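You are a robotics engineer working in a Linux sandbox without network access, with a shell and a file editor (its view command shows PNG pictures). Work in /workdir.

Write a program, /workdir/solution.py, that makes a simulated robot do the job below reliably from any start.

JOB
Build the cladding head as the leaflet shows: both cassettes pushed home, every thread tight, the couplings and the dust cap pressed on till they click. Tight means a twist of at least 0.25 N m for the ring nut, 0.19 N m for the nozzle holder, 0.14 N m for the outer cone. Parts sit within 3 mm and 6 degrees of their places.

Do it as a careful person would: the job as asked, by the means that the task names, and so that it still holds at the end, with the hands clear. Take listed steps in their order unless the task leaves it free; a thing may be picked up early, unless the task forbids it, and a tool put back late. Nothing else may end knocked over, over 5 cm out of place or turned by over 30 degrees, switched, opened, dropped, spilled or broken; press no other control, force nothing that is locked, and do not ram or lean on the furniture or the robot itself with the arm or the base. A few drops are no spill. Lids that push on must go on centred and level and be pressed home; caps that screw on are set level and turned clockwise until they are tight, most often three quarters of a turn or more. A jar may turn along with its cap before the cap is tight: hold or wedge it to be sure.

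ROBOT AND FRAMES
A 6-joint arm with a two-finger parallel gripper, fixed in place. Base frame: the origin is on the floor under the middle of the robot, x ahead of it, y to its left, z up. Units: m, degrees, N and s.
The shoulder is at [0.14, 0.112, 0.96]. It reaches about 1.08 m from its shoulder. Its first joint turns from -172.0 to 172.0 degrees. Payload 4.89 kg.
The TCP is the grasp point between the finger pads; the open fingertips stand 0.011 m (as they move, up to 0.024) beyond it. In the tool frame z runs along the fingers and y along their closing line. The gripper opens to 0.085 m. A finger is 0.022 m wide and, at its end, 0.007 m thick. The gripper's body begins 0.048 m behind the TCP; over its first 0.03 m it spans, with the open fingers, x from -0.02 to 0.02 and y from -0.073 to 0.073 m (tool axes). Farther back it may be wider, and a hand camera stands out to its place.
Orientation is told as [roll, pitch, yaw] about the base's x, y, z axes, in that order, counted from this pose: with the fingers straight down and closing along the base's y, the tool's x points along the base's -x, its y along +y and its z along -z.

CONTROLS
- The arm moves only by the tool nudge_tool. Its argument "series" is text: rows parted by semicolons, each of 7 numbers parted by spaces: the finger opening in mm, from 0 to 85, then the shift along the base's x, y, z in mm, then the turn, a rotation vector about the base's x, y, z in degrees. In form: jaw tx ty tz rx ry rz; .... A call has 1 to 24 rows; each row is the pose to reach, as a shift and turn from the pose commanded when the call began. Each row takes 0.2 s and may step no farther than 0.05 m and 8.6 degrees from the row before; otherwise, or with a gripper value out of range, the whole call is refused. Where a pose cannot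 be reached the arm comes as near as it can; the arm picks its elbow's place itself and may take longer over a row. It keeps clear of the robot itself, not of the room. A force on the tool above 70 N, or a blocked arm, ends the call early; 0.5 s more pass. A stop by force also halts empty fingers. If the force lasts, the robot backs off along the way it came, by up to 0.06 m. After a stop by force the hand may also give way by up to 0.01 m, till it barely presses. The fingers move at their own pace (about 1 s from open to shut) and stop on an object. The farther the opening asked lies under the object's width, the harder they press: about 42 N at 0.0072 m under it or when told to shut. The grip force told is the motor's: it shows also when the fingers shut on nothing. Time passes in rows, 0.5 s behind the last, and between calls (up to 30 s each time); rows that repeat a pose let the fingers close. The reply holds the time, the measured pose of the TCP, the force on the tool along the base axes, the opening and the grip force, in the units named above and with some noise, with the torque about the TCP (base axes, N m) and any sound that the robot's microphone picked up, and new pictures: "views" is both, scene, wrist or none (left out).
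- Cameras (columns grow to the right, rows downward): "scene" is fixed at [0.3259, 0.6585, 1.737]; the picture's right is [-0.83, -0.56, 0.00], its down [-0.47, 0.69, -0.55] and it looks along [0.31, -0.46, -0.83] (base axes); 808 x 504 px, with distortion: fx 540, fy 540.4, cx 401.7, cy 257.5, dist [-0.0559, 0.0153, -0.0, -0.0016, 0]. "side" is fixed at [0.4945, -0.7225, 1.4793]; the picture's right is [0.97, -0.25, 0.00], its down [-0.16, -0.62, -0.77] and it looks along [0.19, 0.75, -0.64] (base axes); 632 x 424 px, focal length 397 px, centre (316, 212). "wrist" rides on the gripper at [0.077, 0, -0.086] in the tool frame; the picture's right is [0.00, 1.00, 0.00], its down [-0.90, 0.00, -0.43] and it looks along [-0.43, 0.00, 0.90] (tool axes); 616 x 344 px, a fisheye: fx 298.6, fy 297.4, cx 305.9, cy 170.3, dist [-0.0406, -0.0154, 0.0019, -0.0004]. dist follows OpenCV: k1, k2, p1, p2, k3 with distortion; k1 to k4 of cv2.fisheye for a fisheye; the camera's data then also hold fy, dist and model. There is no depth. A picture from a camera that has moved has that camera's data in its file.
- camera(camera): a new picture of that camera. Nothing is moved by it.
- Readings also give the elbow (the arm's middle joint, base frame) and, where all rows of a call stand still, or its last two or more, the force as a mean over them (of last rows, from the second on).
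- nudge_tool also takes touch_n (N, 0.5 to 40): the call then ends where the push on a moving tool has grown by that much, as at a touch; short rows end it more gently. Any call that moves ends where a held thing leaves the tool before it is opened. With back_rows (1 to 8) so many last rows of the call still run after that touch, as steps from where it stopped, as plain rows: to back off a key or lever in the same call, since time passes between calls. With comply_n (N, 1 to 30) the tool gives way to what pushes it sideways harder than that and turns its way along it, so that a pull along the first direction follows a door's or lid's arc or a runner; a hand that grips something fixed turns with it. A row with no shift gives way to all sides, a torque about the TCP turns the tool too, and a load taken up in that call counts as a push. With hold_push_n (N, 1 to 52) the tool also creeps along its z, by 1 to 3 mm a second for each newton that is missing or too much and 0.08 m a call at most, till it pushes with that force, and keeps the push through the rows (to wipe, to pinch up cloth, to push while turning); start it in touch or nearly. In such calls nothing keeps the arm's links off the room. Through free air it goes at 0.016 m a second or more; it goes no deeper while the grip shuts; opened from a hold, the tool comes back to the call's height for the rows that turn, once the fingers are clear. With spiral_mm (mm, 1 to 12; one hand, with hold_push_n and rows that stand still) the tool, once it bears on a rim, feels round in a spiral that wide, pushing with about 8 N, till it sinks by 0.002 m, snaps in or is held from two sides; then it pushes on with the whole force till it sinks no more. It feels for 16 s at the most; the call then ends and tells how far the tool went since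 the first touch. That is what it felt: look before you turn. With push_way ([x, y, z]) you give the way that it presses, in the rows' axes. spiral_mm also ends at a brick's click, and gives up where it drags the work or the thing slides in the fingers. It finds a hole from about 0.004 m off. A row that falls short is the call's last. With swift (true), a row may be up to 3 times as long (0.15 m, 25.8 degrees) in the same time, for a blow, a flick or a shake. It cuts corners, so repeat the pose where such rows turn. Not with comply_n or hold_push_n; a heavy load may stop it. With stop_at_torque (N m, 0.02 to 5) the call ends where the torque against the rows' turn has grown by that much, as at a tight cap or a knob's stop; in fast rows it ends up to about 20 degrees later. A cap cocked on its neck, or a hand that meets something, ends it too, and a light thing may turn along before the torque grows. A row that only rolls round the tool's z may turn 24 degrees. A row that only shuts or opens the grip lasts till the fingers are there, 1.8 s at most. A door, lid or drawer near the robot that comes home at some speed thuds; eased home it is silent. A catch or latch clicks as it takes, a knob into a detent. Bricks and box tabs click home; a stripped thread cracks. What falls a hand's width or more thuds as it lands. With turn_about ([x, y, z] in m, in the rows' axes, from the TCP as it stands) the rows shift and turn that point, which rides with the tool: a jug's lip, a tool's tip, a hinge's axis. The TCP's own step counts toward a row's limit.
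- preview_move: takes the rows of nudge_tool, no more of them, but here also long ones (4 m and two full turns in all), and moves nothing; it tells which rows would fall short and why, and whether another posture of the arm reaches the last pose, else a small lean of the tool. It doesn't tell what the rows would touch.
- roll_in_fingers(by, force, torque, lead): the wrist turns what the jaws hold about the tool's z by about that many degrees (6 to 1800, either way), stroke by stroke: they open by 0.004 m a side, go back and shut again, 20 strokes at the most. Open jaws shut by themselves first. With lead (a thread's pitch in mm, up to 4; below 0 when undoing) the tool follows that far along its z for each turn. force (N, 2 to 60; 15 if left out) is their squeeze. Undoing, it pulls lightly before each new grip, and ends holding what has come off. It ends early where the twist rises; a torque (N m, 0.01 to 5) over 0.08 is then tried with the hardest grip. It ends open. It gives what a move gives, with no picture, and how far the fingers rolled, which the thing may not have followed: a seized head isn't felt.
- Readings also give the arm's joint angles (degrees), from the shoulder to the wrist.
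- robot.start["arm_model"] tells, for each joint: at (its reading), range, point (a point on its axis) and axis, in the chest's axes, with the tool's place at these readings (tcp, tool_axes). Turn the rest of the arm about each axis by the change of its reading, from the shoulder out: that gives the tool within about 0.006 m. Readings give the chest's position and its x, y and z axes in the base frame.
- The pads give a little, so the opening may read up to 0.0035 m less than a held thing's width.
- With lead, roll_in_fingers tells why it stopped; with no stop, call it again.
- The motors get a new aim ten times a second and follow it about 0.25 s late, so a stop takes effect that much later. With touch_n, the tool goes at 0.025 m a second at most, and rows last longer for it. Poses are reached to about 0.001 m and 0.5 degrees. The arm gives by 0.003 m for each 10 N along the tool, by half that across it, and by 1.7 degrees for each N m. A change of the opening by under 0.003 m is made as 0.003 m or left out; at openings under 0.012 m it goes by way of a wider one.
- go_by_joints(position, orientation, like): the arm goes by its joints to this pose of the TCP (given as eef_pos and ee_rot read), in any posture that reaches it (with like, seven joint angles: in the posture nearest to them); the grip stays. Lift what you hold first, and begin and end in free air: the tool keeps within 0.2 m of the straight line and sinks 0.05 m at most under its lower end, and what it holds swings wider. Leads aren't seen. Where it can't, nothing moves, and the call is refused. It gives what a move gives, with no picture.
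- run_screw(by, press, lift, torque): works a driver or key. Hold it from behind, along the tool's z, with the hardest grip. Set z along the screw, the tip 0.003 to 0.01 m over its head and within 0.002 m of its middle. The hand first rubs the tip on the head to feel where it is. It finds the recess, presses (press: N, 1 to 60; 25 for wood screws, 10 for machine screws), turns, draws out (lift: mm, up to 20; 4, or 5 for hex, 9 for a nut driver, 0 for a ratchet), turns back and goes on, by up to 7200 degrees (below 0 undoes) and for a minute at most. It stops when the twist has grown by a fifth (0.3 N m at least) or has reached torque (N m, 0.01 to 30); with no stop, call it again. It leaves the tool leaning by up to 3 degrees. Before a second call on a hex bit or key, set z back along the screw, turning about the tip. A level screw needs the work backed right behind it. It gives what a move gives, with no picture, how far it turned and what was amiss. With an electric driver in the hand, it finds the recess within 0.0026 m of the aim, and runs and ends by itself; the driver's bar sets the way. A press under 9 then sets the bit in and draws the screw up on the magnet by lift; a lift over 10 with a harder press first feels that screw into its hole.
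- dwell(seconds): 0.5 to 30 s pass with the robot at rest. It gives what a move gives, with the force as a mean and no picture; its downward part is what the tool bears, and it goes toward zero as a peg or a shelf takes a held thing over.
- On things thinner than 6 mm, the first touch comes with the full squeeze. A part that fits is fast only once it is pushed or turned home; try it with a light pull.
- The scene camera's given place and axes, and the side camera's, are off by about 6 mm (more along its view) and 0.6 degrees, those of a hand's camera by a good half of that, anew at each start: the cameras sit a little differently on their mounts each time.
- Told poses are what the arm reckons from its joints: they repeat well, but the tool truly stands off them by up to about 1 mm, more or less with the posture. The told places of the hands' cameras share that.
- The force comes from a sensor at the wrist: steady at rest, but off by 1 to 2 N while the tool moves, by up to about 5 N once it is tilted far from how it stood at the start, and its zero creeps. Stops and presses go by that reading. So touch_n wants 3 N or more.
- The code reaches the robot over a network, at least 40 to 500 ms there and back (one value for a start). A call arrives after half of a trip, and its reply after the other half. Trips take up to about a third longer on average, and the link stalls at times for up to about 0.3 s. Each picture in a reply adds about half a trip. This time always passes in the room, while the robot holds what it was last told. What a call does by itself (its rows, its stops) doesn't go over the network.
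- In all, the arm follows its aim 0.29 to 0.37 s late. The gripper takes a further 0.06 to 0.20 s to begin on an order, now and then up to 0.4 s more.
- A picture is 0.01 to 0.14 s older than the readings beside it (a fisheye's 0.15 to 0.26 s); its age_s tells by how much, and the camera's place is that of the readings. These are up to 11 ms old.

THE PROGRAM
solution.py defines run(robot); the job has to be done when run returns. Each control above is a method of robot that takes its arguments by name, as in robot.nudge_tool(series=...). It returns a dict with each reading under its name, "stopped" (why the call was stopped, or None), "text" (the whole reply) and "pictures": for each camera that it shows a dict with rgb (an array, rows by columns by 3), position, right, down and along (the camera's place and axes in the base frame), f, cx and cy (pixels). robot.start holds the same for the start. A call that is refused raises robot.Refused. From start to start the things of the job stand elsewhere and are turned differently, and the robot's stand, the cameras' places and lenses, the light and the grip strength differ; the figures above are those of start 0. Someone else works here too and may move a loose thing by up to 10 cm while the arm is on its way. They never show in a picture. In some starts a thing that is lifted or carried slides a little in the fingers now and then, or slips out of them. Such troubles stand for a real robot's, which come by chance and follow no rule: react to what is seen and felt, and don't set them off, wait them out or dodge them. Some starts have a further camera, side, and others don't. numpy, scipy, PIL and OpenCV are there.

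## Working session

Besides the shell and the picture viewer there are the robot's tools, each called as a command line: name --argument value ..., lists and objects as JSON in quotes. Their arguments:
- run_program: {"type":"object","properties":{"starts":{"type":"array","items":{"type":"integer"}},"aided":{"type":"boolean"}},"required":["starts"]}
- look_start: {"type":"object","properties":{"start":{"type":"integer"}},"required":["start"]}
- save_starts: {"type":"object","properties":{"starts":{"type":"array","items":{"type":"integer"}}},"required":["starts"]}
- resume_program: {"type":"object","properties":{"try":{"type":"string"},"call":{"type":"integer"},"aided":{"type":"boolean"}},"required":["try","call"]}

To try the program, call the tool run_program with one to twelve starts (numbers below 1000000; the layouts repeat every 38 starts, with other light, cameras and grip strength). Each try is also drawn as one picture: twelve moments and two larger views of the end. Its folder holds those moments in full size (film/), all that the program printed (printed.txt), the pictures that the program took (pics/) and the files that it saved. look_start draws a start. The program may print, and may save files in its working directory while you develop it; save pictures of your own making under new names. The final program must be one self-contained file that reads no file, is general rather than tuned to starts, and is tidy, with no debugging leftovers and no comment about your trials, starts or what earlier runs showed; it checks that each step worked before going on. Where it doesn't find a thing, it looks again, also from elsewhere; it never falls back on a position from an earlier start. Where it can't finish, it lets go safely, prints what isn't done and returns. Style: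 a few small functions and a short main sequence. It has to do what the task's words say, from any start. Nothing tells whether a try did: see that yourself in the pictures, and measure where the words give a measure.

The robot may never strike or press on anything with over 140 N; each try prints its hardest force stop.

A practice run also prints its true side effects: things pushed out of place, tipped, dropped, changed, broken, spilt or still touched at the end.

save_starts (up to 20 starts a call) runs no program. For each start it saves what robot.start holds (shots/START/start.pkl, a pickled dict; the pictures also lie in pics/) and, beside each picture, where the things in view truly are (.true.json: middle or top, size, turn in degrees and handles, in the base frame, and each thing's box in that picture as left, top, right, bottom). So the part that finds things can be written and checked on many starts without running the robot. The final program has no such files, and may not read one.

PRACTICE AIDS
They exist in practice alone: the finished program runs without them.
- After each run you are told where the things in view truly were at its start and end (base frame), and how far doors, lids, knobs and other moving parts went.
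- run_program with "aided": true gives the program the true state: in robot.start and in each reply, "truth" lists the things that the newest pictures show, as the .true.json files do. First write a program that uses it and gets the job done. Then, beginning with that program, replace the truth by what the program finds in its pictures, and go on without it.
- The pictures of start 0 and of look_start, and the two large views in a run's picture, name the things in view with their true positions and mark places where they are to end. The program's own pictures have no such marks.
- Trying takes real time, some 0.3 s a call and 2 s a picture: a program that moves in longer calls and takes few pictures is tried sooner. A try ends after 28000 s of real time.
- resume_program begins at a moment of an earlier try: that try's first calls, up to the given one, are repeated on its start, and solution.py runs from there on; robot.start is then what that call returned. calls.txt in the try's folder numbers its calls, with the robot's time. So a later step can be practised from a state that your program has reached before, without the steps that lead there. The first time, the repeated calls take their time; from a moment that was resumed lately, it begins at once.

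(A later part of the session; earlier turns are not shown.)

```bash
cd /workdir/dev; cat m50_plan.py m60_find.py m65_table.py
```

```text
# ---------------------------------------------------------------- keeping clear

HOVER = 50.
FROM_ABOVE = np.outer((0, 5, 22, HOVER), Z)


def fingertip(gap):
    """How far the fingertips stand beyond the TCP."""
    return np.sqrt(57.2 ** 2 - (gap / 2 - 6) ** 2) - 32.8


def hand_boxes(gap):
    """Low and high corners of the boxes that hold the hand's half at positive y."""
    t, h = fingertip(gap), gap / 2
    return np.array([[(-11, h, t - 38), (11, h + 7.5, t)], [(-9, h, t - 38), (9, h + 14, t - 8)],
                     [(-15, h, t - 60), (15, h + 19, t - 33)], [(-12, h, t - 75), (12, h + 37, t - 38)],
                     [(-20, 0, -95), (20, max(62, h + 33), -48)], [(0, 0, -125), (88, 13, -82)],
                     [(60, 0, -125), (98, 13, -98)], [(-57, 0, -120), (0, 13, -78)]])


def hand_shape(gap):
    """The hand as its own camera sees it."""
    boxes, t, h = hand_boxes(gap), fingertip(gap), gap / 2
    half = [block(DARK, *box.T) for box in boxes[[0, 1, 3]]]
    half.append(prism(DARK, [(6, -83), (19, -83), (h + 13, t - 36), (h, t - 36)], -20, 20, pose(axes=np.c_[Y, Z, X])))
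    return Shape(*half, *((carry(turn(180 * Z), grid), colour) for grid, colour in half), spacing=30)


def hand_distance(local, boxes, far):
    """The least distance of points, given in the tool's frame, from the hand."""
    x, y, z = local.T[0], abs(local.T[1]), local.T[2]
    low, high = boxes[:, 0].min(0) - far, boxes[:, 1].max(0) + far
    near = (z < high[2]) & (y < high[1]) & (x > low[0]) & (x < high[0]) & (z > -290)
    x, y, z, boxes = x[near], y[near], z[near], boxes.astype(np.float32)
    squares = sum(np.maximum(np.maximum(boxes[:, 0, k, None] - v, v - boxes[:, 1, k, None]), 0) ** 2
                  for k, v in enumerate((x, y, z)))
    barrel = np.maximum(np.hypot(x, y) - 40, 0) ** 2 + np.maximum(z + 80, 0) ** 2
    return float(np.sqrt(min(squares.min(initial=far ** 2), barrel.min(initial=far ** 2))))


class Room:
    """Points on all the things that the arm has to keep clear of."""

    def __init__(self, points):
        self.points, self.tree = points.T.astype(np.float32, order="C"), cKDTree(points)

    def clearance(self, T, boxes, far=40.):
        """The least distance of the hand's boxes and the wrist from those points."""
        q = joints_for(T, -8)
        if q is None:
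            return -1.
        joints = arm_frames(q)[1][1:]
        links = np.minimum(self.tree.query(joints, distance_upper_bound=75 + far)[0], joints[:, 2] - TABLE) - 72
        back = inv(T).astype(np.float32)
        return min(hand_distance((back[:3, :3] @ self.points + back[:3, 3:]).T, boxes, far), links.min())

    def in_sight(self, eye, place):
        """Whether nothing stands between an eye and a place."""
        return self.tree.query(np.linspace(place + 22 * unit(eye - place), eye, 30))[0].min() > 6


def heights(T, boxes):
    """How high each of the hand's boxes stands above the table."""
    up = T[2, :3] * (1, 0, 1) - (0, abs(T[2, 1]), 0)
    return T[2, 3] - TABLE + np.minimum(boxes[:, 0] * up, boxes[:, 1] * up).sum(1)


def raised(T, height):
    """The pose at this height or higher, drawn in towards the shoulder as far as the reach asks."""
    T = shift(z=max(0, TABLE + height - T[2, 3])) @ T
    inward = unit((SHOULDER - T[:3, 3]) * (1, 1, 0))
    for distance in (0, 15, 30, 50, 80, 120, -50, -100):
        q = joints_for(pose(distance * inward) @ T)
        if q is not None:
            return q


def route(room, start, goal, boxes):
    """Joint postures for a way from the start to the goal, over everything that stands between."""
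    ends = [joints_for(start, -8), joints_for(goal)]
    tight = min(20, *(room.clearance(T, boxes) - 2 for T in (start, goal)))
    choices = []
    for height in (0, 130, 190, 250, 310, 380, 450):
        middle = [raised(T, height) for T in (start, goal)]
        if any(q is None for q in ends + middle):
            continue
        climbs = swept_poses([ends[0], middle[0]]) + swept_poses([middle[1], ends[1]])
        margin = min([room.clearance(T, boxes) - tight for T in climbs]
                     + [min(room.clearance(T, boxes) - 28, heights(T, boxes).min() - 70) for T in swept_poses(middle)])
        choices.append((margin, [ends[0], *middle, ends[1]]))
        if margin >= 0:
            break
    if not choices or max(margin for margin, _ in choices) < -15:
        raise Trouble("no free way for the arm")
    return max(choices, key=lambda choice: choice[0])[1]


# ---------------------------------------------------------------- choosing a grasp

ALL_ROUND = range(0, 360, 30)
Hold = namedtuple("Hold", "score tool width middle")
Grasp = namedtuple("Grasp", "score hold start goal opening")


def pad_hold(patch, width, axes, floors):
    """The pose of a tool with these axes that covers most of a patch with its pads, above all the floors.

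    A floor is a plane (normal, offset). Also gives the share of the patch that is covered.
    """
    tip = fingertip(width - 3)
    x, depth = (v.ravel() for v in np.meshgrid(np.arange(-10, 10.1, .5), np.arange(-3, 16.1, .5)))
    offsets = np.c_[x, 0 * x, tip - depth]
    spots = offsets[:, None] + (patch - patch.mean(0)) @ axes
    covered = (np.clip((10.5 - abs(spots[..., 0])) / 2, 0, 1) * np.clip((tip - spots[..., 2]) / 2, 0, 1)).mean(1)
    places = patch.mean(0) - offsets @ axes.T
    for normal, offset in floors:
        lowest = places @ normal + tip * axes[:, 2] @ normal - 11 * abs(axes[:, 0] @ normal)
        covered[lowest < offset] = -1
    best = np.argmax(covered - 0.004 * abs(x) - 0.002 * depth)
    return pose(places[best], axes), covered[best]


def table_floor(T, spare=1.5):
    return T[2, :3], TABLE + spare - T[2, 3]


def tilt_of(T):
    return wrapped(np.degrees(np.arctan2(-T[2, 0], T[2, 2])) - 90) + 90


def holds_on(kind, start, floor, leans, grips, put_tilt):
    """Ways to hold a part that rests at the start and is put down at a tilt; leans count from its own axis."""
    tilt, found = tilt_of(start), {}
    for (twist, width, patch, fences), lean in itertools.product(grips, leans):
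        level_leans = np.array([lean - tilt, lean - put_tilt] if twist == 0 else [lean, lean])
        if abs(level_leans[0]) > 62:
            continue
        axes, middle = turn(-tilt * Y * (twist != 0)) @ tool_at((0, 0, 0), twist, lean), patch.mean(0)
        shifts = [[], [table_floor(start, 5.5)]] + [[(side * Z, side * middle[2] - 1)] for side in (1, -1) if abs(tilt) > 45]
        for n, aside in enumerate(shifts):
            tool, covered = pad_hold(patch, width, axes[:3, :3], [table_floor(start), floor, *fences, *aside])
            length = covered * max(np.ptp(patch[:, 2]), 5)
            if length < 2.8 or hand_distance(carry(inv(tool), kind.shape.skin), hand_boxes(width + 7), 5) < 2:
                continue
            for flip in (0, 180):
                score = min(length, 10) / 8 - (level_leans ** 2).sum() / 4000 - (flip == 0) * abs(level_leans).max() / 200
                key = twist, width, lean, flip, *np.round(tool[:3, 3] / 2)
                found.setdefault(key, Hold(score - .4 * (n > 0), tool @ turn(flip * Z), width, middle))
    return list(found.values())


def comfort(room, poses, boxes):
    """Scores a row of tool poses: 0 with ample room and reach, less if tight, None if impossible."""
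    low = heights(poses[0], boxes)
    if low[0] < 0.5 or low[1:].min() < 3:
        return None
    postures = [joints_for(T, 2) for T in poses]
    if any(q is None for q in postures) or np.ptp(postures, axis=0).max() > 90:
        return None
    if room.clearance(poses[0], boxes, far=1) < 0.4:
        return None
    room_left = low[2:].min()
    for T in poses[1:]:
        room_left = min(room_left, room.clearance(T, boxes, far=8))
        if room_left < 1.2:
            return None
    q = np.array(postures)
    strain = max(0, 32 - q[:, 2].min()) / 18 + max(0, abs(q[:, 4] - 90).max() - 45) / 25 + (q[:, 5] ** 2).max() / 1e5
    return -(max(0, 7 - room_left) / 3.5) ** 2 - strain


def best_pose(room, poses, tool, opening, offsets):
    """The score and the pose of a part at which a tool, coming by these offsets, holds it best."""
    boxes = hand_boxes(opening)
    scores = [comfort(room, [pose(offset) @ T @ tool for offset in offsets], boxes) for T in poses]
    return max(((s, T) for s, T in zip(scores, poses) if s is not None), key=lambda c: c[0], default=(None, None))


def spun(kind, T):
    """The poses at which a part looks the same as at T."""
    return [T @ turn(spin * Z) for spin in np.arange(0, 360, kind.period or 15)]


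def plan_grasp(room, kind, start, holds, goals, offsets):
    """The best grasp that takes a part from its start and brings it to one of the goals by these offsets."""
    starts, best = spun(kind, start) if abs(start[2, 2]) > .9 else [start], None
    for hold, margin in sorted(itertools.product(holds, (14, 7)), key=lambda c: -c[0].score - c[1] / 10):
        score = hold.score - (14 - margin) / 10
        if best and score < best.score + 0.1:
            break
        taking, taken = best_pose(room, starts, hold.tool, hold.width + margin, FROM_ABOVE)
        if taking is not None and not (best and score + taking < best.score):
            putting, put = best_pose(room, goals, hold.tool, hold.width + 7, offsets)
            if putting is not None and not (best and score + taking + putting < best.score):
                best = Grasp(score + taking + putting, hold, taken, put, hold.width + margin)
    return best


def score_of(choice):
    return -np.inf if choice is None else choice.score


def plan_fitting(room, kind, start, goal, offsets):
    """A grasp that brings a part straight to its place; a small lying one may be let slide the last bit."""
    grasps = []
    for short in (0, 5.5) if kind in (INNER, JET) and start[2, 2] < .9 else (0,):
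        holds = holds_on(kind, start, (Z, kind.floor - short), kind.leans, kind.grips, 0)
        grasps.append(plan_grasp(room, kind, start, holds, spun(kind, goal @ shift(z=short)), offsets))
    return max(grasps, key=score_of)


def places_to_rest(kind, tilt, spots, headings=ALL_ROUND):
    """Poses of a part that touches the table at one of the spots; headings count from the arm's."""
    rest = kind.grounded(turn(tilt * Y))
    rest = pose(-kind.middle(rest) * (1, 1, 0)) @ rest
    return [shift(*spot) @ turn((heading_of(spot - SHOULDER[:2]) + heading) * Z) @ rest
            for spot in spots for heading in headings]


def plan_staging(room, kind, start, spots):
    """A grasp that sets a part down on one of the spots, righted if it can be, and turned to be handy there."""
    def plan(put_tilt, leans, grips, headings):
        goals = places_to_rest(kind, put_tilt, spots, headings)
        holds = holds_on(kind, start, table_floor(goals[0]), leans, grips, put_tilt)
        return plan_grasp(room, kind, start, holds, goals, FROM_ABOVE)

    tilt = kind.resting_tilt(start)
    for put_tilt in kind.righting_tilts(tilt):
        grasp = plan(put_tilt, range(tilt - 60, put_tilt + 76, 5), kind.grips, ALL_ROUND)
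        if score_of(grasp) > -1.6:
            return grasp._replace(score=grasp.score + .5)
    headings = (45, -45, 75, -75) if kind.period == 360 else (135, -135) if tilt % 180 else ALL_ROUND
    leans = range(-50 if tilt or kind.period == 360 else 0, tilt + 61, 5)
    return plan(tilt, leans, kind.grips + kind.spare_grips(tilt % 180 == 0), headings)


def plan_drag(room, start):
    """A grasp on a near socket of the carrier, to draw it in over the table when its hub is out of reach."""
    inward = pose(45 * unit((SHOULDER - start[:3, 3]) * (1, 1, 0)))
    grips = [(twist, 18, carry(SOCKETS[0], patch_points((0, 0), (-15, -1))), []) for twist in range(180, 271, 15)]
    holds = holds_on(CARRIER, start, (Z, CARRIER.floor), range(20, 61, 5), grips, 0)
    grasp = plan_grasp(room, CARRIER, start, holds, spun(CARRIER, inward @ start), FROM_ABOVE)
    return grasp and grasp._replace(goal=inward @ grasp.start)


# ---------------------------------------------------------------- finding the body

def port_marks(view, colour):
    """Places, level with the body's top, of the spots of a port's colour on a dark ground."""
    rgb = cv2.GaussianBlur(view.rgb, (0, 0), 0.8) + 6
    channel = (RED, GREEN, BLUE).index(colour)
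    rest = np.delete(rgb, channel, 2)
    vivid = (rgb[..., channel] > 1.55 * rest.min(2)) & (rgb[..., channel] > (1.6, 1.12, 1.35)[channel] * rest.max(2))
    _, _, stats, middles = cv2.connectedComponentsWithStats(vivid.astype(np.uint8))
    middles = middles[(stats[:, 4] > 8) & (stats[:, 4] < 4000)]
    return view.on_level(middles, TABLE + 66)


def find_body(view):
    """The body's pose, from its three coloured ports on its dark top; None if they don't show."""
    ports = np.array([T[:3, 3] for T in PORTS.values()])
    top = np.array([(x, y, 66) for x in (-28, -14, 14, 28) for y in range(-42, 43, 12)])
    found = []
    for marks in itertools.product(*(port_marks(view, colour) for colour in PORTS)):
        if norm(marks[0] - marks[1]) > 55 or norm(marks[0] - marks[2]) > 150:
            continue
        marks = np.array(marks)
        a, b = ((p - p.mean(0)) @ (1, 1j, 0) for p in (ports, marks))
        T = pose(marks.mean(0)) @ turn(np.angle(b @ a.conj(), deg=True) * Z) @ pose(-ports.mean(0))
        misfit = norm(carry(T, ports) - marks, axis=1).max()
        shade = np.median(sample(view.rgb, view.project(carry(T, top))[None]).mean(-1))
        if misfit < 8 and shade < 0.65 * np.median(view.rgb) and norm(T[:2, 3]) < 1150:
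            found.append((misfit, T))
    return min(found, key=lambda c: c[0], default=(0, None))[1]


def calibrate(body, views):
    """Fits the body's pose and the camera's place on the hand together, to views from several sides."""
    firmness = np.diag(1 / np.array([10, 10, .4, .03, .03, 3, 4, 4, 4, .5, .5, .5]) ** 2)
    step = np.zeros(12)
    for reach in (10, 8, 6, 4, 3, 2, 1.5, 1, 1, 0):
        place, mount, terms = nudged(body, step[:6]), nudged(NOMINAL_MOUNT, step[6:]), []
        for view in views:
            view.remount(mount)
            if reach:
                points, slopes, *rest = edge_terms(BODY_AND_PLATE if reach > 3 else BODY, place, view, reach, [view.hand])
                terms.append((np.c_[motion_rows(points, slopes, place), -motion_rows(points, slopes, view.pose)], *rest))
        if reach:
            step += robust_step(*map(np.concatenate, zip(*terms)), reach, firmness, step)
    return place, mount


# ---------------------------------------------------------------- finding things on the table

# Log red/green, log blue/green, least and greatest log brightness, all against the table top.
LOOKS = {STEEL: (.11, -.09, -.6, .65), DARK: (.09, -.07, -1.9, -.6), WHITE: (.14, -.15, -.1, .7),
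         YELLOW: (.35, -1, -1.1, .3), ORANGE: (.83, -.6, -1.1, .2), RED: (1.13, -.14, -1.2, .1),
         GREEN: (-.74, -.62, -1.2, .1), BLUE: (-.31, .46, -1.5, 0), BROWN: (.46, -.62, -1.3, -.45),
         BRASS: (.24, -.62, -1, .5), COPPER: (.47, -.34, -1, .5), CLOTH: (0, 0, -.6, .4)}
Sighting = namedtuple("Sighting", "score kind pose")
NOTHING = Sighting(0, None, None)
GRID_STEP = 2.5
JIGGLES = np.array(list(itertools.product((-3, 0, 3), (-3, 0, 3), (0,))))


def table_grid(T, depth, width):
    """Points on the table, so far to each side of a pose."""
    x, y = np.meshgrid(np.arange(-depth, depth, GRID_STEP), np.arange(-width, width, GRID_STEP))
    return carry(T, np.dstack([x, y, 0 * x])) * (1, 1, 0) + TABLE * Z


def table_colour(body, views):
    """The colour of the table top round the body."""
    around = carry(body, [(x, y, 0) for x in range(-220, 0, 10) for y in range(-400, 400, 10)])
    return np.median(np.concatenate([sample(view.rgb, view.project(around)[None])[0, view.shows(view.project(around))]
                                     for view in views]), axis=0)


def tints(view, cloth):
    """For each colour, a picture that tells from 0 to 1 how well each pixel fits it."""
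    def features(gain):
        red, green, blue = np.log(cv2.GaussianBlur(view.rgb, (0, 0), .6) / np.float32(cloth * gain) + .06).T
        return ((red - green) + 1j * (blue - green)).T, (red + green + blue).T / 3

    chroma, light = features(1)
    chroma, light = features(np.exp(np.median(np.r_[light[(abs(chroma) < .04) & (abs(light) < .5)], .06]) - .06))
    found = {}
    for colour, (red, blue, darkest, brightest) in LOOKS.items():
        hue = complex(red, blue)
        off = (chroma - hue) * np.exp(-1j * np.angle(hue))
        along = .09 if colour == DARK else max(.04, .36 * abs(hue))
        across = .09 if colour == DARK else .035 + .1 * abs(hue)
        shade = np.maximum(darkest - light, light - brightest).clip(0) / .2
        found[colour] = (np.clip(2 - np.hypot(off.real / along, off.imag / across), 0, 1) * (1 - shade).clip(0)).astype("f")
    return found


def paint(shape, T, view, corner, size, zoom=1):
    """The colours (-1 for none) that a shape shows in a window of the picture."""
    eye = carry(inv(T), view.eye)
    front = np.flatnonzero(shape.fronts(eye))
    front = front[np.argsort(-norm(shape.faces[front].mean(1) - eye, axis=1))]
    corners, shares = shape.faces[front, :, None], np.arange(0, 1, .125 if shape.radius > 75 else 1)[:, None]
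    rims = (corners + shares * (np.roll(corners, -1, 1) - corners)).reshape(len(front), 4 * len(shares), 3)
    rims = ((view.project(carry(T, rims)) - corner + .5) * zoom - .5) * 8
    image = np.full(np.flip(size) * zoom, -1, np.int8)
    for rim, colour in zip(rims.astype(np.int32), shape.colours[front].tolist()):
        cv2.fillPoly(image, [rim], colour, shift=3)
    return image


def uncovered(view, things):
    """1 for the pixels that show none of these things, else 0."""
    rows, columns = np.indices(view.rgb.shape[:2])
    free = view.shows(np.dstack([columns, rows]), 1)
    for shape, T in things:
        free &= paint(shape, T, view, (0, 0), view.size) < 0
    return cv2.erode(free.astype("f"), np.ones((5, 5)))


def look_up(image, view, points):
    pixels = view.project(points)
    return sample(image, pixels.reshape(-1, pixels.shape[-2], 2), cv2.INTER_LINEAR).reshape(pixels.shape[:-1])


def colour_share(kind, T, view, others):
    """How well the picture has a part's colour where the part would show between the other things."""
    points = carry(T, kind.shape.skin[::1 + len(kind.shape.skin) // 300])
    points = points[view.shows(view.project(points))]
    for shape, place in [(kind.shape, T), *others]:
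        points = points[~shape.hides(carry(inv(place), view.eye), carry(inv(place), points))]
    return look_up(view.tints[kind.colour], view, points[None]).sum() / (len(points) + 1) if len(points) else 0


def find_leaflet(body, views):
    """The pose of the leaflet that leans behind the body: table outside its rim, and none inside."""
    def rim(inset):
        flat = [(y, inset) for y in range(-200, 201, 20)] + [(s * (210 - inset), h) for s in (1, -1) for h in range(20, 160, 20)]
        return np.array([(h / 2 if h > 0 else h, y, max(0, .87 * h), 1) for y, h in flat])

    T, free = body @ shift(160), [uncovered(view, [view.hand, (BODY_AND_PLATE, body)]) for view in views]
    for step, counts in ((12, (11, 8, 6)), (5, (3, 3, 3)), (2, (3, 3, 3))):
        trials = np.array([T @ shift(step * x, step * y) @ turn(step * a / 4 * Z)
                           for x, y, a in itertools.product(*(range(-n, n + 1) for n in counts))])
        inner, outer = (np.swapaxes(trials @ rim(s * (step + 1)).T, 1, 2)[..., :3] for s in (1, -1))
        contrast = sum((look_up(mask * (view.tints[CLOTH] - .5), view, outer)
                        - look_up(mask * (view.tints[CLOTH] - .5), view, inner)).sum(1) for view, mask in zip(views, free))
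        T = trials[np.argmax(contrast)]
    return T


class Lookout:
    """Finds parts in a set of views, with what stands in front of the table masked out."""

    def __init__(self, views, screens, greys):
        self.views = views
        self.clear = [uncovered(view, [view.hand, *screens]) for view in views]
        self.clear_of_grey = [mask * uncovered(view, greys) for view, mask in zip(views, self.clear)]

    def masks(self, colour):
        return self.clear_of_grey if colour in (STEEL, DARK, WHITE) else self.clear

    def chart(self, colour, grid, pixels):
        """How well the colour fits at each point of a grid, in the views that show it best."""
        total, weights = 0, 1e-3
        for view, mask, spots in zip(self.views, self.masks(colour), pixels):
            weight = sample(mask, spots, cv2.INTER_NEAREST) * (300 ** 2 / ((grid - view.eye.astype("f")) ** 2).sum(-1)) ** 2
            total, weights = total + weight * sample(view.tints[colour], spots, cv2.INTER_LINEAR), weights + weight
        return (total / weights).astype("f")

    def visible(self, kind, place, number):
        """The share of a part at this place that one of the views would show."""
        ball = place + min(kind.shape.radius, 40) * .7 * np.r_[np.eye(3), -np.eye(3)][None]
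        return look_up(self.masks(kind.colour)[number], self.views[number], ball).mean()

    def best_views(self, kind, place):
        merits = [self.visible(kind, place, n) / norm(place - view.eye) ** 2 for n, view in enumerate(self.views)]
        return [n for n in np.argsort(merits)[::-1][:3] if merits[n] > .15 * max(merits)]

    def likeness(self, kind, T, numbers, slides=np.zeros((1, 3))):
        """Overlap, from 0 to 1, of a part's colours with those in the pictures, for each slide of its pose."""
        shared, union, centre = 0, .1, kind.middle(T)
        for n in numbers:
            view, mask = self.views[n], self.masks(kind.colour)[n]
            moves = view.project(centre + slides) - view.project(centre)
            margin = int(abs(moves).max()) + 2
            outline = view.project(carry(T, kind.shape.faces[::3, 0]))
            corner = np.floor(outline.min(0)).astype(int) - 8
            size = np.ceil(outline.max(0)).astype(int) + 9 - corner
            colours = paint(kind.shape, T, view, corner, size, 3)
            layers = {c: cv2.resize((colours == c).astype("f"), tuple(size), interpolation=cv2.INTER_AREA)
                      for c in set(kind.shape.colours) - {GLASS, CLOTH}}
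            whole = sum(layers.values())
            around = cv2.dilate(whole, np.ones((11, 11))) - cv2.dilate(whole, np.ones((3, 3)))
            around *= max(1, 2 * whole.sum() / (around.sum() + 1))
            window = np.dstack(np.meshgrid(*(np.arange(c - margin, c + s + margin) for c, s in zip(corner, size))))
            seen = sample(mask, window, cv2.INTER_NEAREST)

            def overlap(image, layer):
                sums = cv2.matchTemplate(image, layer, cv2.TM_CCORR) / (whole.sum() + 1)
                return sample(sums, (moves + margin)[None], cv2.INTER_LINEAR)[0]

            fits = {c: seen * sample(view.tints[c], window, cv2.INTER_NEAREST) for c in layers}
            shared = shared + sum(overlap(fits[c], layers[c]) for c in layers)
            union = union + overlap(seen, whole) + overlap(fits[kind.colour], around)
        return shared / union

    def sighting(self, kind, place):
        """The resting pose near a place that fits the pictures best."""
        numbers, trials = self.best_views(kind, place), []
        across = np.linspace(-13.5, 13.5, 19) * max(1, kind.shape.radius / 40)
        slides = np.array(list(itertools.product(across, across, (0, 5, 10, 14, 20))))
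        for rest in kind.rests if numbers else ():
            for heading in range(0, kind.period or (360 if abs(rest[2, 2]) < .9 else 1), 15):
                T = turn(heading * Z) @ rest
                T = pose((place - kind.middle(T)) * (1, 1, 0)) @ T
                odd = .03 * (slides[:, 2] > 0) + .001 * slides[:, 2] + .04 * (rest[2, 2] < -.9)
                scores = self.likeness(kind, T, numbers, slides) - odd
                trials.append(Sighting(scores.max(), kind, pose(slides[np.argmax(scores)]) @ T))
        return max(trials, key=lambda trial: trial.score, default=NOTHING)

    def level(self, grid):
        return grid.astype("f"), [view.project(grid).astype("f") for view in self.views]

    def table_top(self, grid):
        """1 for the points of a grid that lie on the table, else 0."""
        cloth = self.chart(CLOTH, *self.level(grid)) > .5
        regions, sizes = cv2.connectedComponentsWithStats(cloth.astype(np.uint8))[1:3]
        rim = cv2.convexHull(cv2.findNonZero((regions == np.argmax(np.r_[0, sizes[1:, 4]])).astype(np.uint8)))
        return cv2.fillConvexPoly(np.zeros(cloth.shape, np.uint8), rim, 1)

    def sightings(self, kinds, grid):
        """What each kind of part looks like at the places on the table where its colour stands out."""
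        levels = [self.level(grid + height * Z) for height in (9, 27)]
        on_table = cv2.dilate(self.table_top(grid), np.ones((15, 15)))
        for kind in dict.fromkeys(kinds):
            size = kind.shape.radius / GRID_STEP
            blobs = np.max([cv2.GaussianBlur(chart, (0, 0), .45 * size) - cv2.GaussianBlur(chart, (0, 0), 1.1 * size)
                            for chart in (self.chart(kind.colour, *level) for level in levels)], axis=0)
            peaks = (blobs == cv2.dilate(blobs, np.ones((5, 5)))) & (blobs * on_table > .008)
            for place in grid[peaks][np.argsort(-blobs[peaks])[:4 if kind.period == 360 else 12]]:
                yield self.sighting(kind, place + 14 * Z)

    def refined(self, kind, T):
        """The pose fitted to the part's edges; flat on the table unless the pictures show otherwise."""
        views = [self.views[n] for n in self.best_views(kind, kind.middle(T))] or self.views
        lying = abs(T[2, 2]) < .9
        frame = pose(kind.middle(T), turn(heading_of(T[:3, 2]) * Z)[:3, :3])
        free = fit(kind.shape, T, views, np.array([2, 2, 3, .01, 8 * lying, 8]), frame, reaches=(3, 2, 2, 1.5, 1, 1))
        if len(views) > 1 and (kind.lift(free) > 3 or angle_between(free[:3, 2], Z) - angle_between(T[:3, 2], Z) > 7):
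            return free
        return fit(kind.shape, kind.grounded(T), views, np.array([2, 2, 0, 0, 0, 8]), frame, reaches=(3, 2, 2, 1.5, 1, 1))

    def find(self, kinds, grid, least):
        """A pose, or None, for each of these kinds of part; no two of them at one place."""
        places = []
        for sighting in sorted((s for s in self.sightings(kinds, grid) if s.score > least), key=lambda s: -s.score):
            rivals = next((place for place in places if overlapping(place[0], sighting)), None)
            places.append([sighting]) if rivals is None else rivals.append(sighting)
        table = [[next((s for s in place if s.kind is kind), NOTHING) for place in places] + [NOTHING] * len(kinds) for kind in kinds]
        chosen = linear_sum_assignment([[s.score for s in row] for row in table], maximize=True)[1]
        return [self.refined(row[n].kind, row[n].pose) if row[n].score else None for row, n in zip(table, chosen)]


def overlapping(a, b):
    """Whether two sightings can't both be right."""
    (middle_a, skin_a), (middle_b, skin_b) = (
        (s.kind.middle(s.pose)[:2], carry(s.pose, s.kind.shape.skin)[:, :2]) for s in (a, b))
    close = min(norm(middle_a - middle_b) - 9, norm(skin_a - middle_b, axis=1).min(), norm(skin_b - middle_a, axis=1).min()) < 3
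    return close and (a.kind.colour == b.kind.colour or max(a.kind.shape.radius, b.kind.shape.radius) > 21)
```

```bash
cd /workdir/dev; cat m70_cell.py
```

```text
# ---------------------------------------------------------------- the cell

class Part:
    """A part, where it is, and how it goes onto the body.

    It is brought to its seat, a pose on the body, against its way, a direction in the body's axes.
    At its entry distance along that way it is clear of everything. Fastening takes it on by its
    depth, till it clicks or takes its torque.
    """

    def __init__(self, kind, seat=None, entry=0., way=Z, slack=2., depth=0., torque=0., clicks=False):
        self.kind, self.seat, self.entry, self.way, self.slack = kind, seat, entry, way, slack
        self.depth, self.torque, self.clicks = depth, torque, clicks
        self.stand_off = max(entry + 12, 48 if kind is JET else 32)
        self.pose = self.last_seen = self.outlook = None
        self.on_body, self.fitted, self.moves = False, False, 0

    def thing(self):
        return self.kind.shape, self.pose

    def lose(self, near=None):
        self.last_seen = self.kind.middle(self.pose) if near is None else near
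        self.pose, self.on_body = None, False


class Cell:
    """The arm, the part that it holds, and what it knows of the things round it."""

    def __init__(self, robot, parts):
        self.arm, self.parts, self.rack = Arm(robot), parts, Part(RACK)
        self.mount, self.body, self.leaflet, self.cloth, self.spots = NOMINAL_MOUNT, None, None, None, None
        self.part = self.grasp = self.held = None

    def loose(self):
        return [part for part in self.parts if not part.on_body and part is not self.part]

    def way(self, part):
        return self.body[:3, :3] @ part.way

    def home(self, part):
        return self.body @ pose(-part.depth * part.way) @ part.seat

    def room(self, *without, fitted=()):
        """The room without some parts, and with others as if they were on the body already."""
        things = [(BODY_AND_PLATE, self.body), (LEAFLET, self.leaflet)]
        things += [(part.kind.shape, self.home(part)) if part in fitted else part.thing()
                   for part in (self.rack, *self.parts) if part not in (self.part, *without)]
        return Room(np.vstack([carry(T, shape.skin) for shape, T in things if T is not None]))

    def go(self, T, jaw=None, **options):
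        """Takes the hand, and what it holds, to a pose by a free way."""
        boxes = hand_boxes(max(jaw or 0, self.arm.gap))
        if self.part:
            skin = carry(self.held, self.part.kind.shape.skin)
            skin[:, 1] = abs(skin[:, 1])
            boxes = np.r_[boxes, [[skin.min(0), skin.max(0)]]]
        if not self.arm.sweep(route(self.room(), self.arm.aim, T, boxes), jaw=jaw, **options):
            slipped = self.part and not self.arm.holds()
            raise Trouble(f"the {self.part.kind.name} slipped out" if slipped else "the arm was stopped on its way")

    def view(self):
        view = View(self.arm.reply["pictures"]["wrist"], self.arm.pose, self.arm.gap, self.mount)
        view.tints = None if self.cloth is None else tints(view, self.cloth)
        return view

    def look_from(self, T, jaw=None):
        self.go(T, jaw, rest=3, views="wrist")
        return self.view()

    def gaze(self, place, heading, distance, lean=0):
        """A view of a place from about this heading, distance and lean of the hand."""
        room, boxes, choices = self.room(), hand_boxes(85), []
        headings = [heading + a for a in (0, 30, -30, 60, -60, 100, -100, 140, -140)] + [heading_of(place - SHOULDER)]
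        for farther, leaning, towards in itertools.product((0, 60, 130), (0, 15, 30), headings):
            T = tool_at(place, towards, leaning) @ pose(-carry(NOMINAL_MOUNT, (distance + farther) * Z))
            choices.append((farther / 2 + 1.5 * abs(leaning - lean) + abs(wrapped(towards - heading)) / 2, T))
        free = [T for _, T in sorted(choices, key=lambda choice: choice[0])
                if joints_for(T, 3) is not None and heights(T, boxes).min() > 70 and room.clearance(T, boxes) > 25]
        if not free:
            raise Trouble("no place to look from")
        open_views = (T for T in free if room.in_sight((T @ self.mount)[:3, 3], place + 15 * Z))
        return self.look_from(next(open_views, free[0]), 85)

    def lookout(self, views, known=(), subject=None):
        """Masks the fixed things and the known parts; with a subject, only those that hide some of it."""
        screens = [(BODY, self.body), (LEAFLET, self.leaflet)]
        screens += [part.thing() for part in self.parts if part.on_body or part in known]
        if subject is not None:
            screens = [(shape, T) for shape, T in screens
                       if any(shape.hides(carry(inv(T), view.eye), carry(inv(T), subject)).any() for view in views)]
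        greys = [(BODY_AND_PLATE, self.body)] + [self.rack.thing()] * (self.rack.pose is not None)
        return Lookout(views, screens, greys)

    # finding things

    def find_body(self):
        """Looks round from high up till the body shows."""
        for far, azimuth in itertools.product((520, 400), (0, -45, 45, -90, 90)):
            T = tool_at(SHOULDER + far * turn(azimuth * Z)[:3, 0] + 230 * Z, azimuth, 12)
            self.arm.sweep([joints_for(self.arm.aim, -8), joints_for(T)], jaw=85, rest=3, views="wrist")
            self.body = find_body(self.view())
            if self.body is not None:
                self.leaflet = self.body @ shift(50)
                return
        raise Trouble("the body was not found")

    def tour(self, twist):
        """Views of the whole table, and of the body from all sides."""
        stops = [(-110, -400), (-110, -135), (-110, 135), (-110, 400), (130, 400), (130, -400)]
        views = [self.gaze(carry(self.body, (x, y, 0)), heading_of(self.body[:3, 0]) + twist, 375) for x, y in stops]
        height = 270 if any(part.fitted for part in self.parts if part.kind is HOLDER) else 215
        poses = [self.body @ turn((heading + twist / 3) * Z) @ tool_at((-20, 0, height), 0)
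                 for heading in range(-130, 131, 65)]
        return views + [self.look_from(T) for T in poses if joints_for(T) is not None]

    def survey(self):
        """Finds the body, the camera's place on the hand, the leaflet, the rack and the parts."""
        self.find_body()
        views = self.tour(0)
        seen = [T for T in map(find_body, views[-5:]) if T is not None] or [self.body]
        rough = pose(np.mean(seen, 0)[:3, 3], between(seen[0], seen[-1], .5)[:3, :3])
        self.body, self.mount = calibrate(rough, views)
        if np.median([edge_match(BODY, self.body, view, [view.hand]) for view in views[-5:]]) < .5:
            raise Trouble("the body doesn't look as it should")
        self.cloth = table_colour(self.body, views)
        for view in views:
            view.tints = tints(view, self.cloth)
        self.leaflet = find_leaflet(self.body, views)
        grid = table_grid(self.body, 340, 660)
        inland = cv2.erode(self.lookout(views).table_top(grid), np.ones((49, 49)))
        self.spots = grid[::10, ::10][inland[::10, ::10] > 0, :2]
        self.take_stock(views, grid, .4)

    def take_stock(self, views, grid, least):
        """Brings the places of the rack and of the loose parts up to date with these views of a grid."""
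        before, self.rack.pose = self.rack.pose, None
        rack, = self.lookout(views).find([RACK], grid, .4 if before is None else .65)
        self.rack.pose = before if rack is None else rack
        self.note_gone(views)
        missing = [part for part in self.loose() if part.pose is None]
        if missing:
            lookout = self.lookout(views, [part for part in self.loose() if part not in missing])
            for part, T in zip(missing, lookout.find([part.kind for part in missing], grid, least)):
                part.pose = self.in_rack(T) if part.kind is JET and T is not None else T
                part.last_seen = part.last_seen if T is None else None

    def note_gone(self, views):
        """Forgets the loose parts that these views show not to be where they were."""
        lookout = self.lookout(views)
        for part in (part for part in self.loose() if part.pose is not None):
            middle = part.kind.middle(part.pose)
            numbers = [n for n, view in enumerate(views)
                       if norm(view.eye - middle) < 400 and lookout.visible(part.kind, middle, n) > .9]
            if numbers and lookout.likeness(part.kind, part.pose, numbers, JIGGLES).max() < .2:
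                room = self.room(part)
                if any(room.in_sight(views[n].eye, middle) for n in numbers):
                    part.lose()

    def in_rack(self, T):
        """An upright jet that is seen over the rack stands in its nearest hole."""
        if self.rack.pose is not None and T[2, 2] > .9:
            hole = min(carry(self.rack.pose, RACK_HOLES), key=lambda p: norm((p - T[:3, 3])[:2]))
            if norm((hole - T[:3, 3])[:2]) < 20:
                return pose(hole - 15.5 * Z)
        return T

    def search(self, wanted):
        """Looks for missing parts where they were last; for the wanted one also all over the table."""
        for part in self.loose():
            if part.pose is None and part.last_seen is not None:
                place, part.last_seen = part.last_seen * (1, 1, 0) + TABLE * Z, None
                views = [self.gaze(place, heading_of(place - SHOULDER) + twist, 300) for twist in (-70, 0, 70)]
                self.take_stock(views, table_grid(pose(place), 240, 240), .45)
        for twist, least in ((40, .45), (-40, .35)):
            if wanted.pose is None:
                self.take_stock(self.tour(twist), table_grid(self.body, 400, 700), least)
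        if wanted.pose is None:
            raise Trouble(f"the {wanted.kind.name} was not found")

    def confirm(self, part, T, view):
        """The pose of a part, fitted to a close view; None if it is not lying about as at T."""
        kind, lying = part.kind, abs(T[2, 2]) < .9
        lookout = self.lookout([view], subject=carry(T, kind.shape.skin[::9]))
        slack, middle, fits = np.array([3, 3, 0, 0, 0, 5 * bool(kind.period or lying)]), pose(kind.middle(T)), []
        for guess in [T] + [middle @ turn(180 * Z) @ inv(middle) @ T] * int(lying):
            seen = fit(kind.shape, guess, [view], slack, others=[view.hand], reaches=WIDE_REACHES)
            fits.append((edge_match(kind.shape, seen, view, [view.hand]), lookout.likeness(kind, seen, [0])[0], seen))
        match, likeness, seen = fits[-1] if sum(fits[-1][:2]) > sum(fits[0][:2]) + .08 else fits[0]
        return seen if match > .35 and likeness > .3 and match + likeness > .9 else None

    def sighting_on_body(self, part, home, view):
        """The pose along a part's way to its home that a view bears out best."""
        kind, way, best = part.kind, self.way(part), NOTHING
        others = [view.hand, (BODY, self.body), *(other.thing() for other in self.parts if other.fitted)]
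        for far in np.arange(0, part.depth + part.entry, 5):
            guess = pose(far * way) @ home
            frame = pose(kind.middle(guess), Rotation.align_vectors([way], [Z])[0].as_matrix())
            seen = fit(kind.shape, guess, [view], np.array([.3, .3, 3, .5, .5, .5]), frame, others, WIDE_REACHES[2:])
            score = edge_match(kind.shape, seen, view, others) + colour_share(kind, seen, view, others) / 2
            if score > best.score + .08:
                best = Sighting(score, kind, pose(way * ((seen - home)[:3, 3] @ way)) @ home)
        return best

    def free_spots(self, part):
        """Two places where a part can be set down out of the way and within easy reach."""
        points, radius = np.c_[self.spots, 0 * self.spots[:, 0] + TABLE + 15], part.kind.shape.radius
        x, y, _ = carry(inv(self.body), points).T
        free = self.room(part).tree.query(points)[0]
        free = np.minimum(free, np.hypot(x, y) - 110)
        if not all(other.fitted for other in self.parts if other.kind in (LENS, WINDOW)):
            free = np.minimum(free, np.hypot(y, (x + 130).clip(max=0)) - 40)
        merit = free.clip(max=90 + radius) - abs(norm(self.spots - SHOULDER[:2], axis=1) - 620) / 8 - abs(y) / 30
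        merit[free < radius + 20] = -np.inf
        first = self.spots[np.argmax(merit)]
        return [first, self.spots[np.argmax(merit - 100 * (norm(self.spots - first, axis=1) < 120))]]
```

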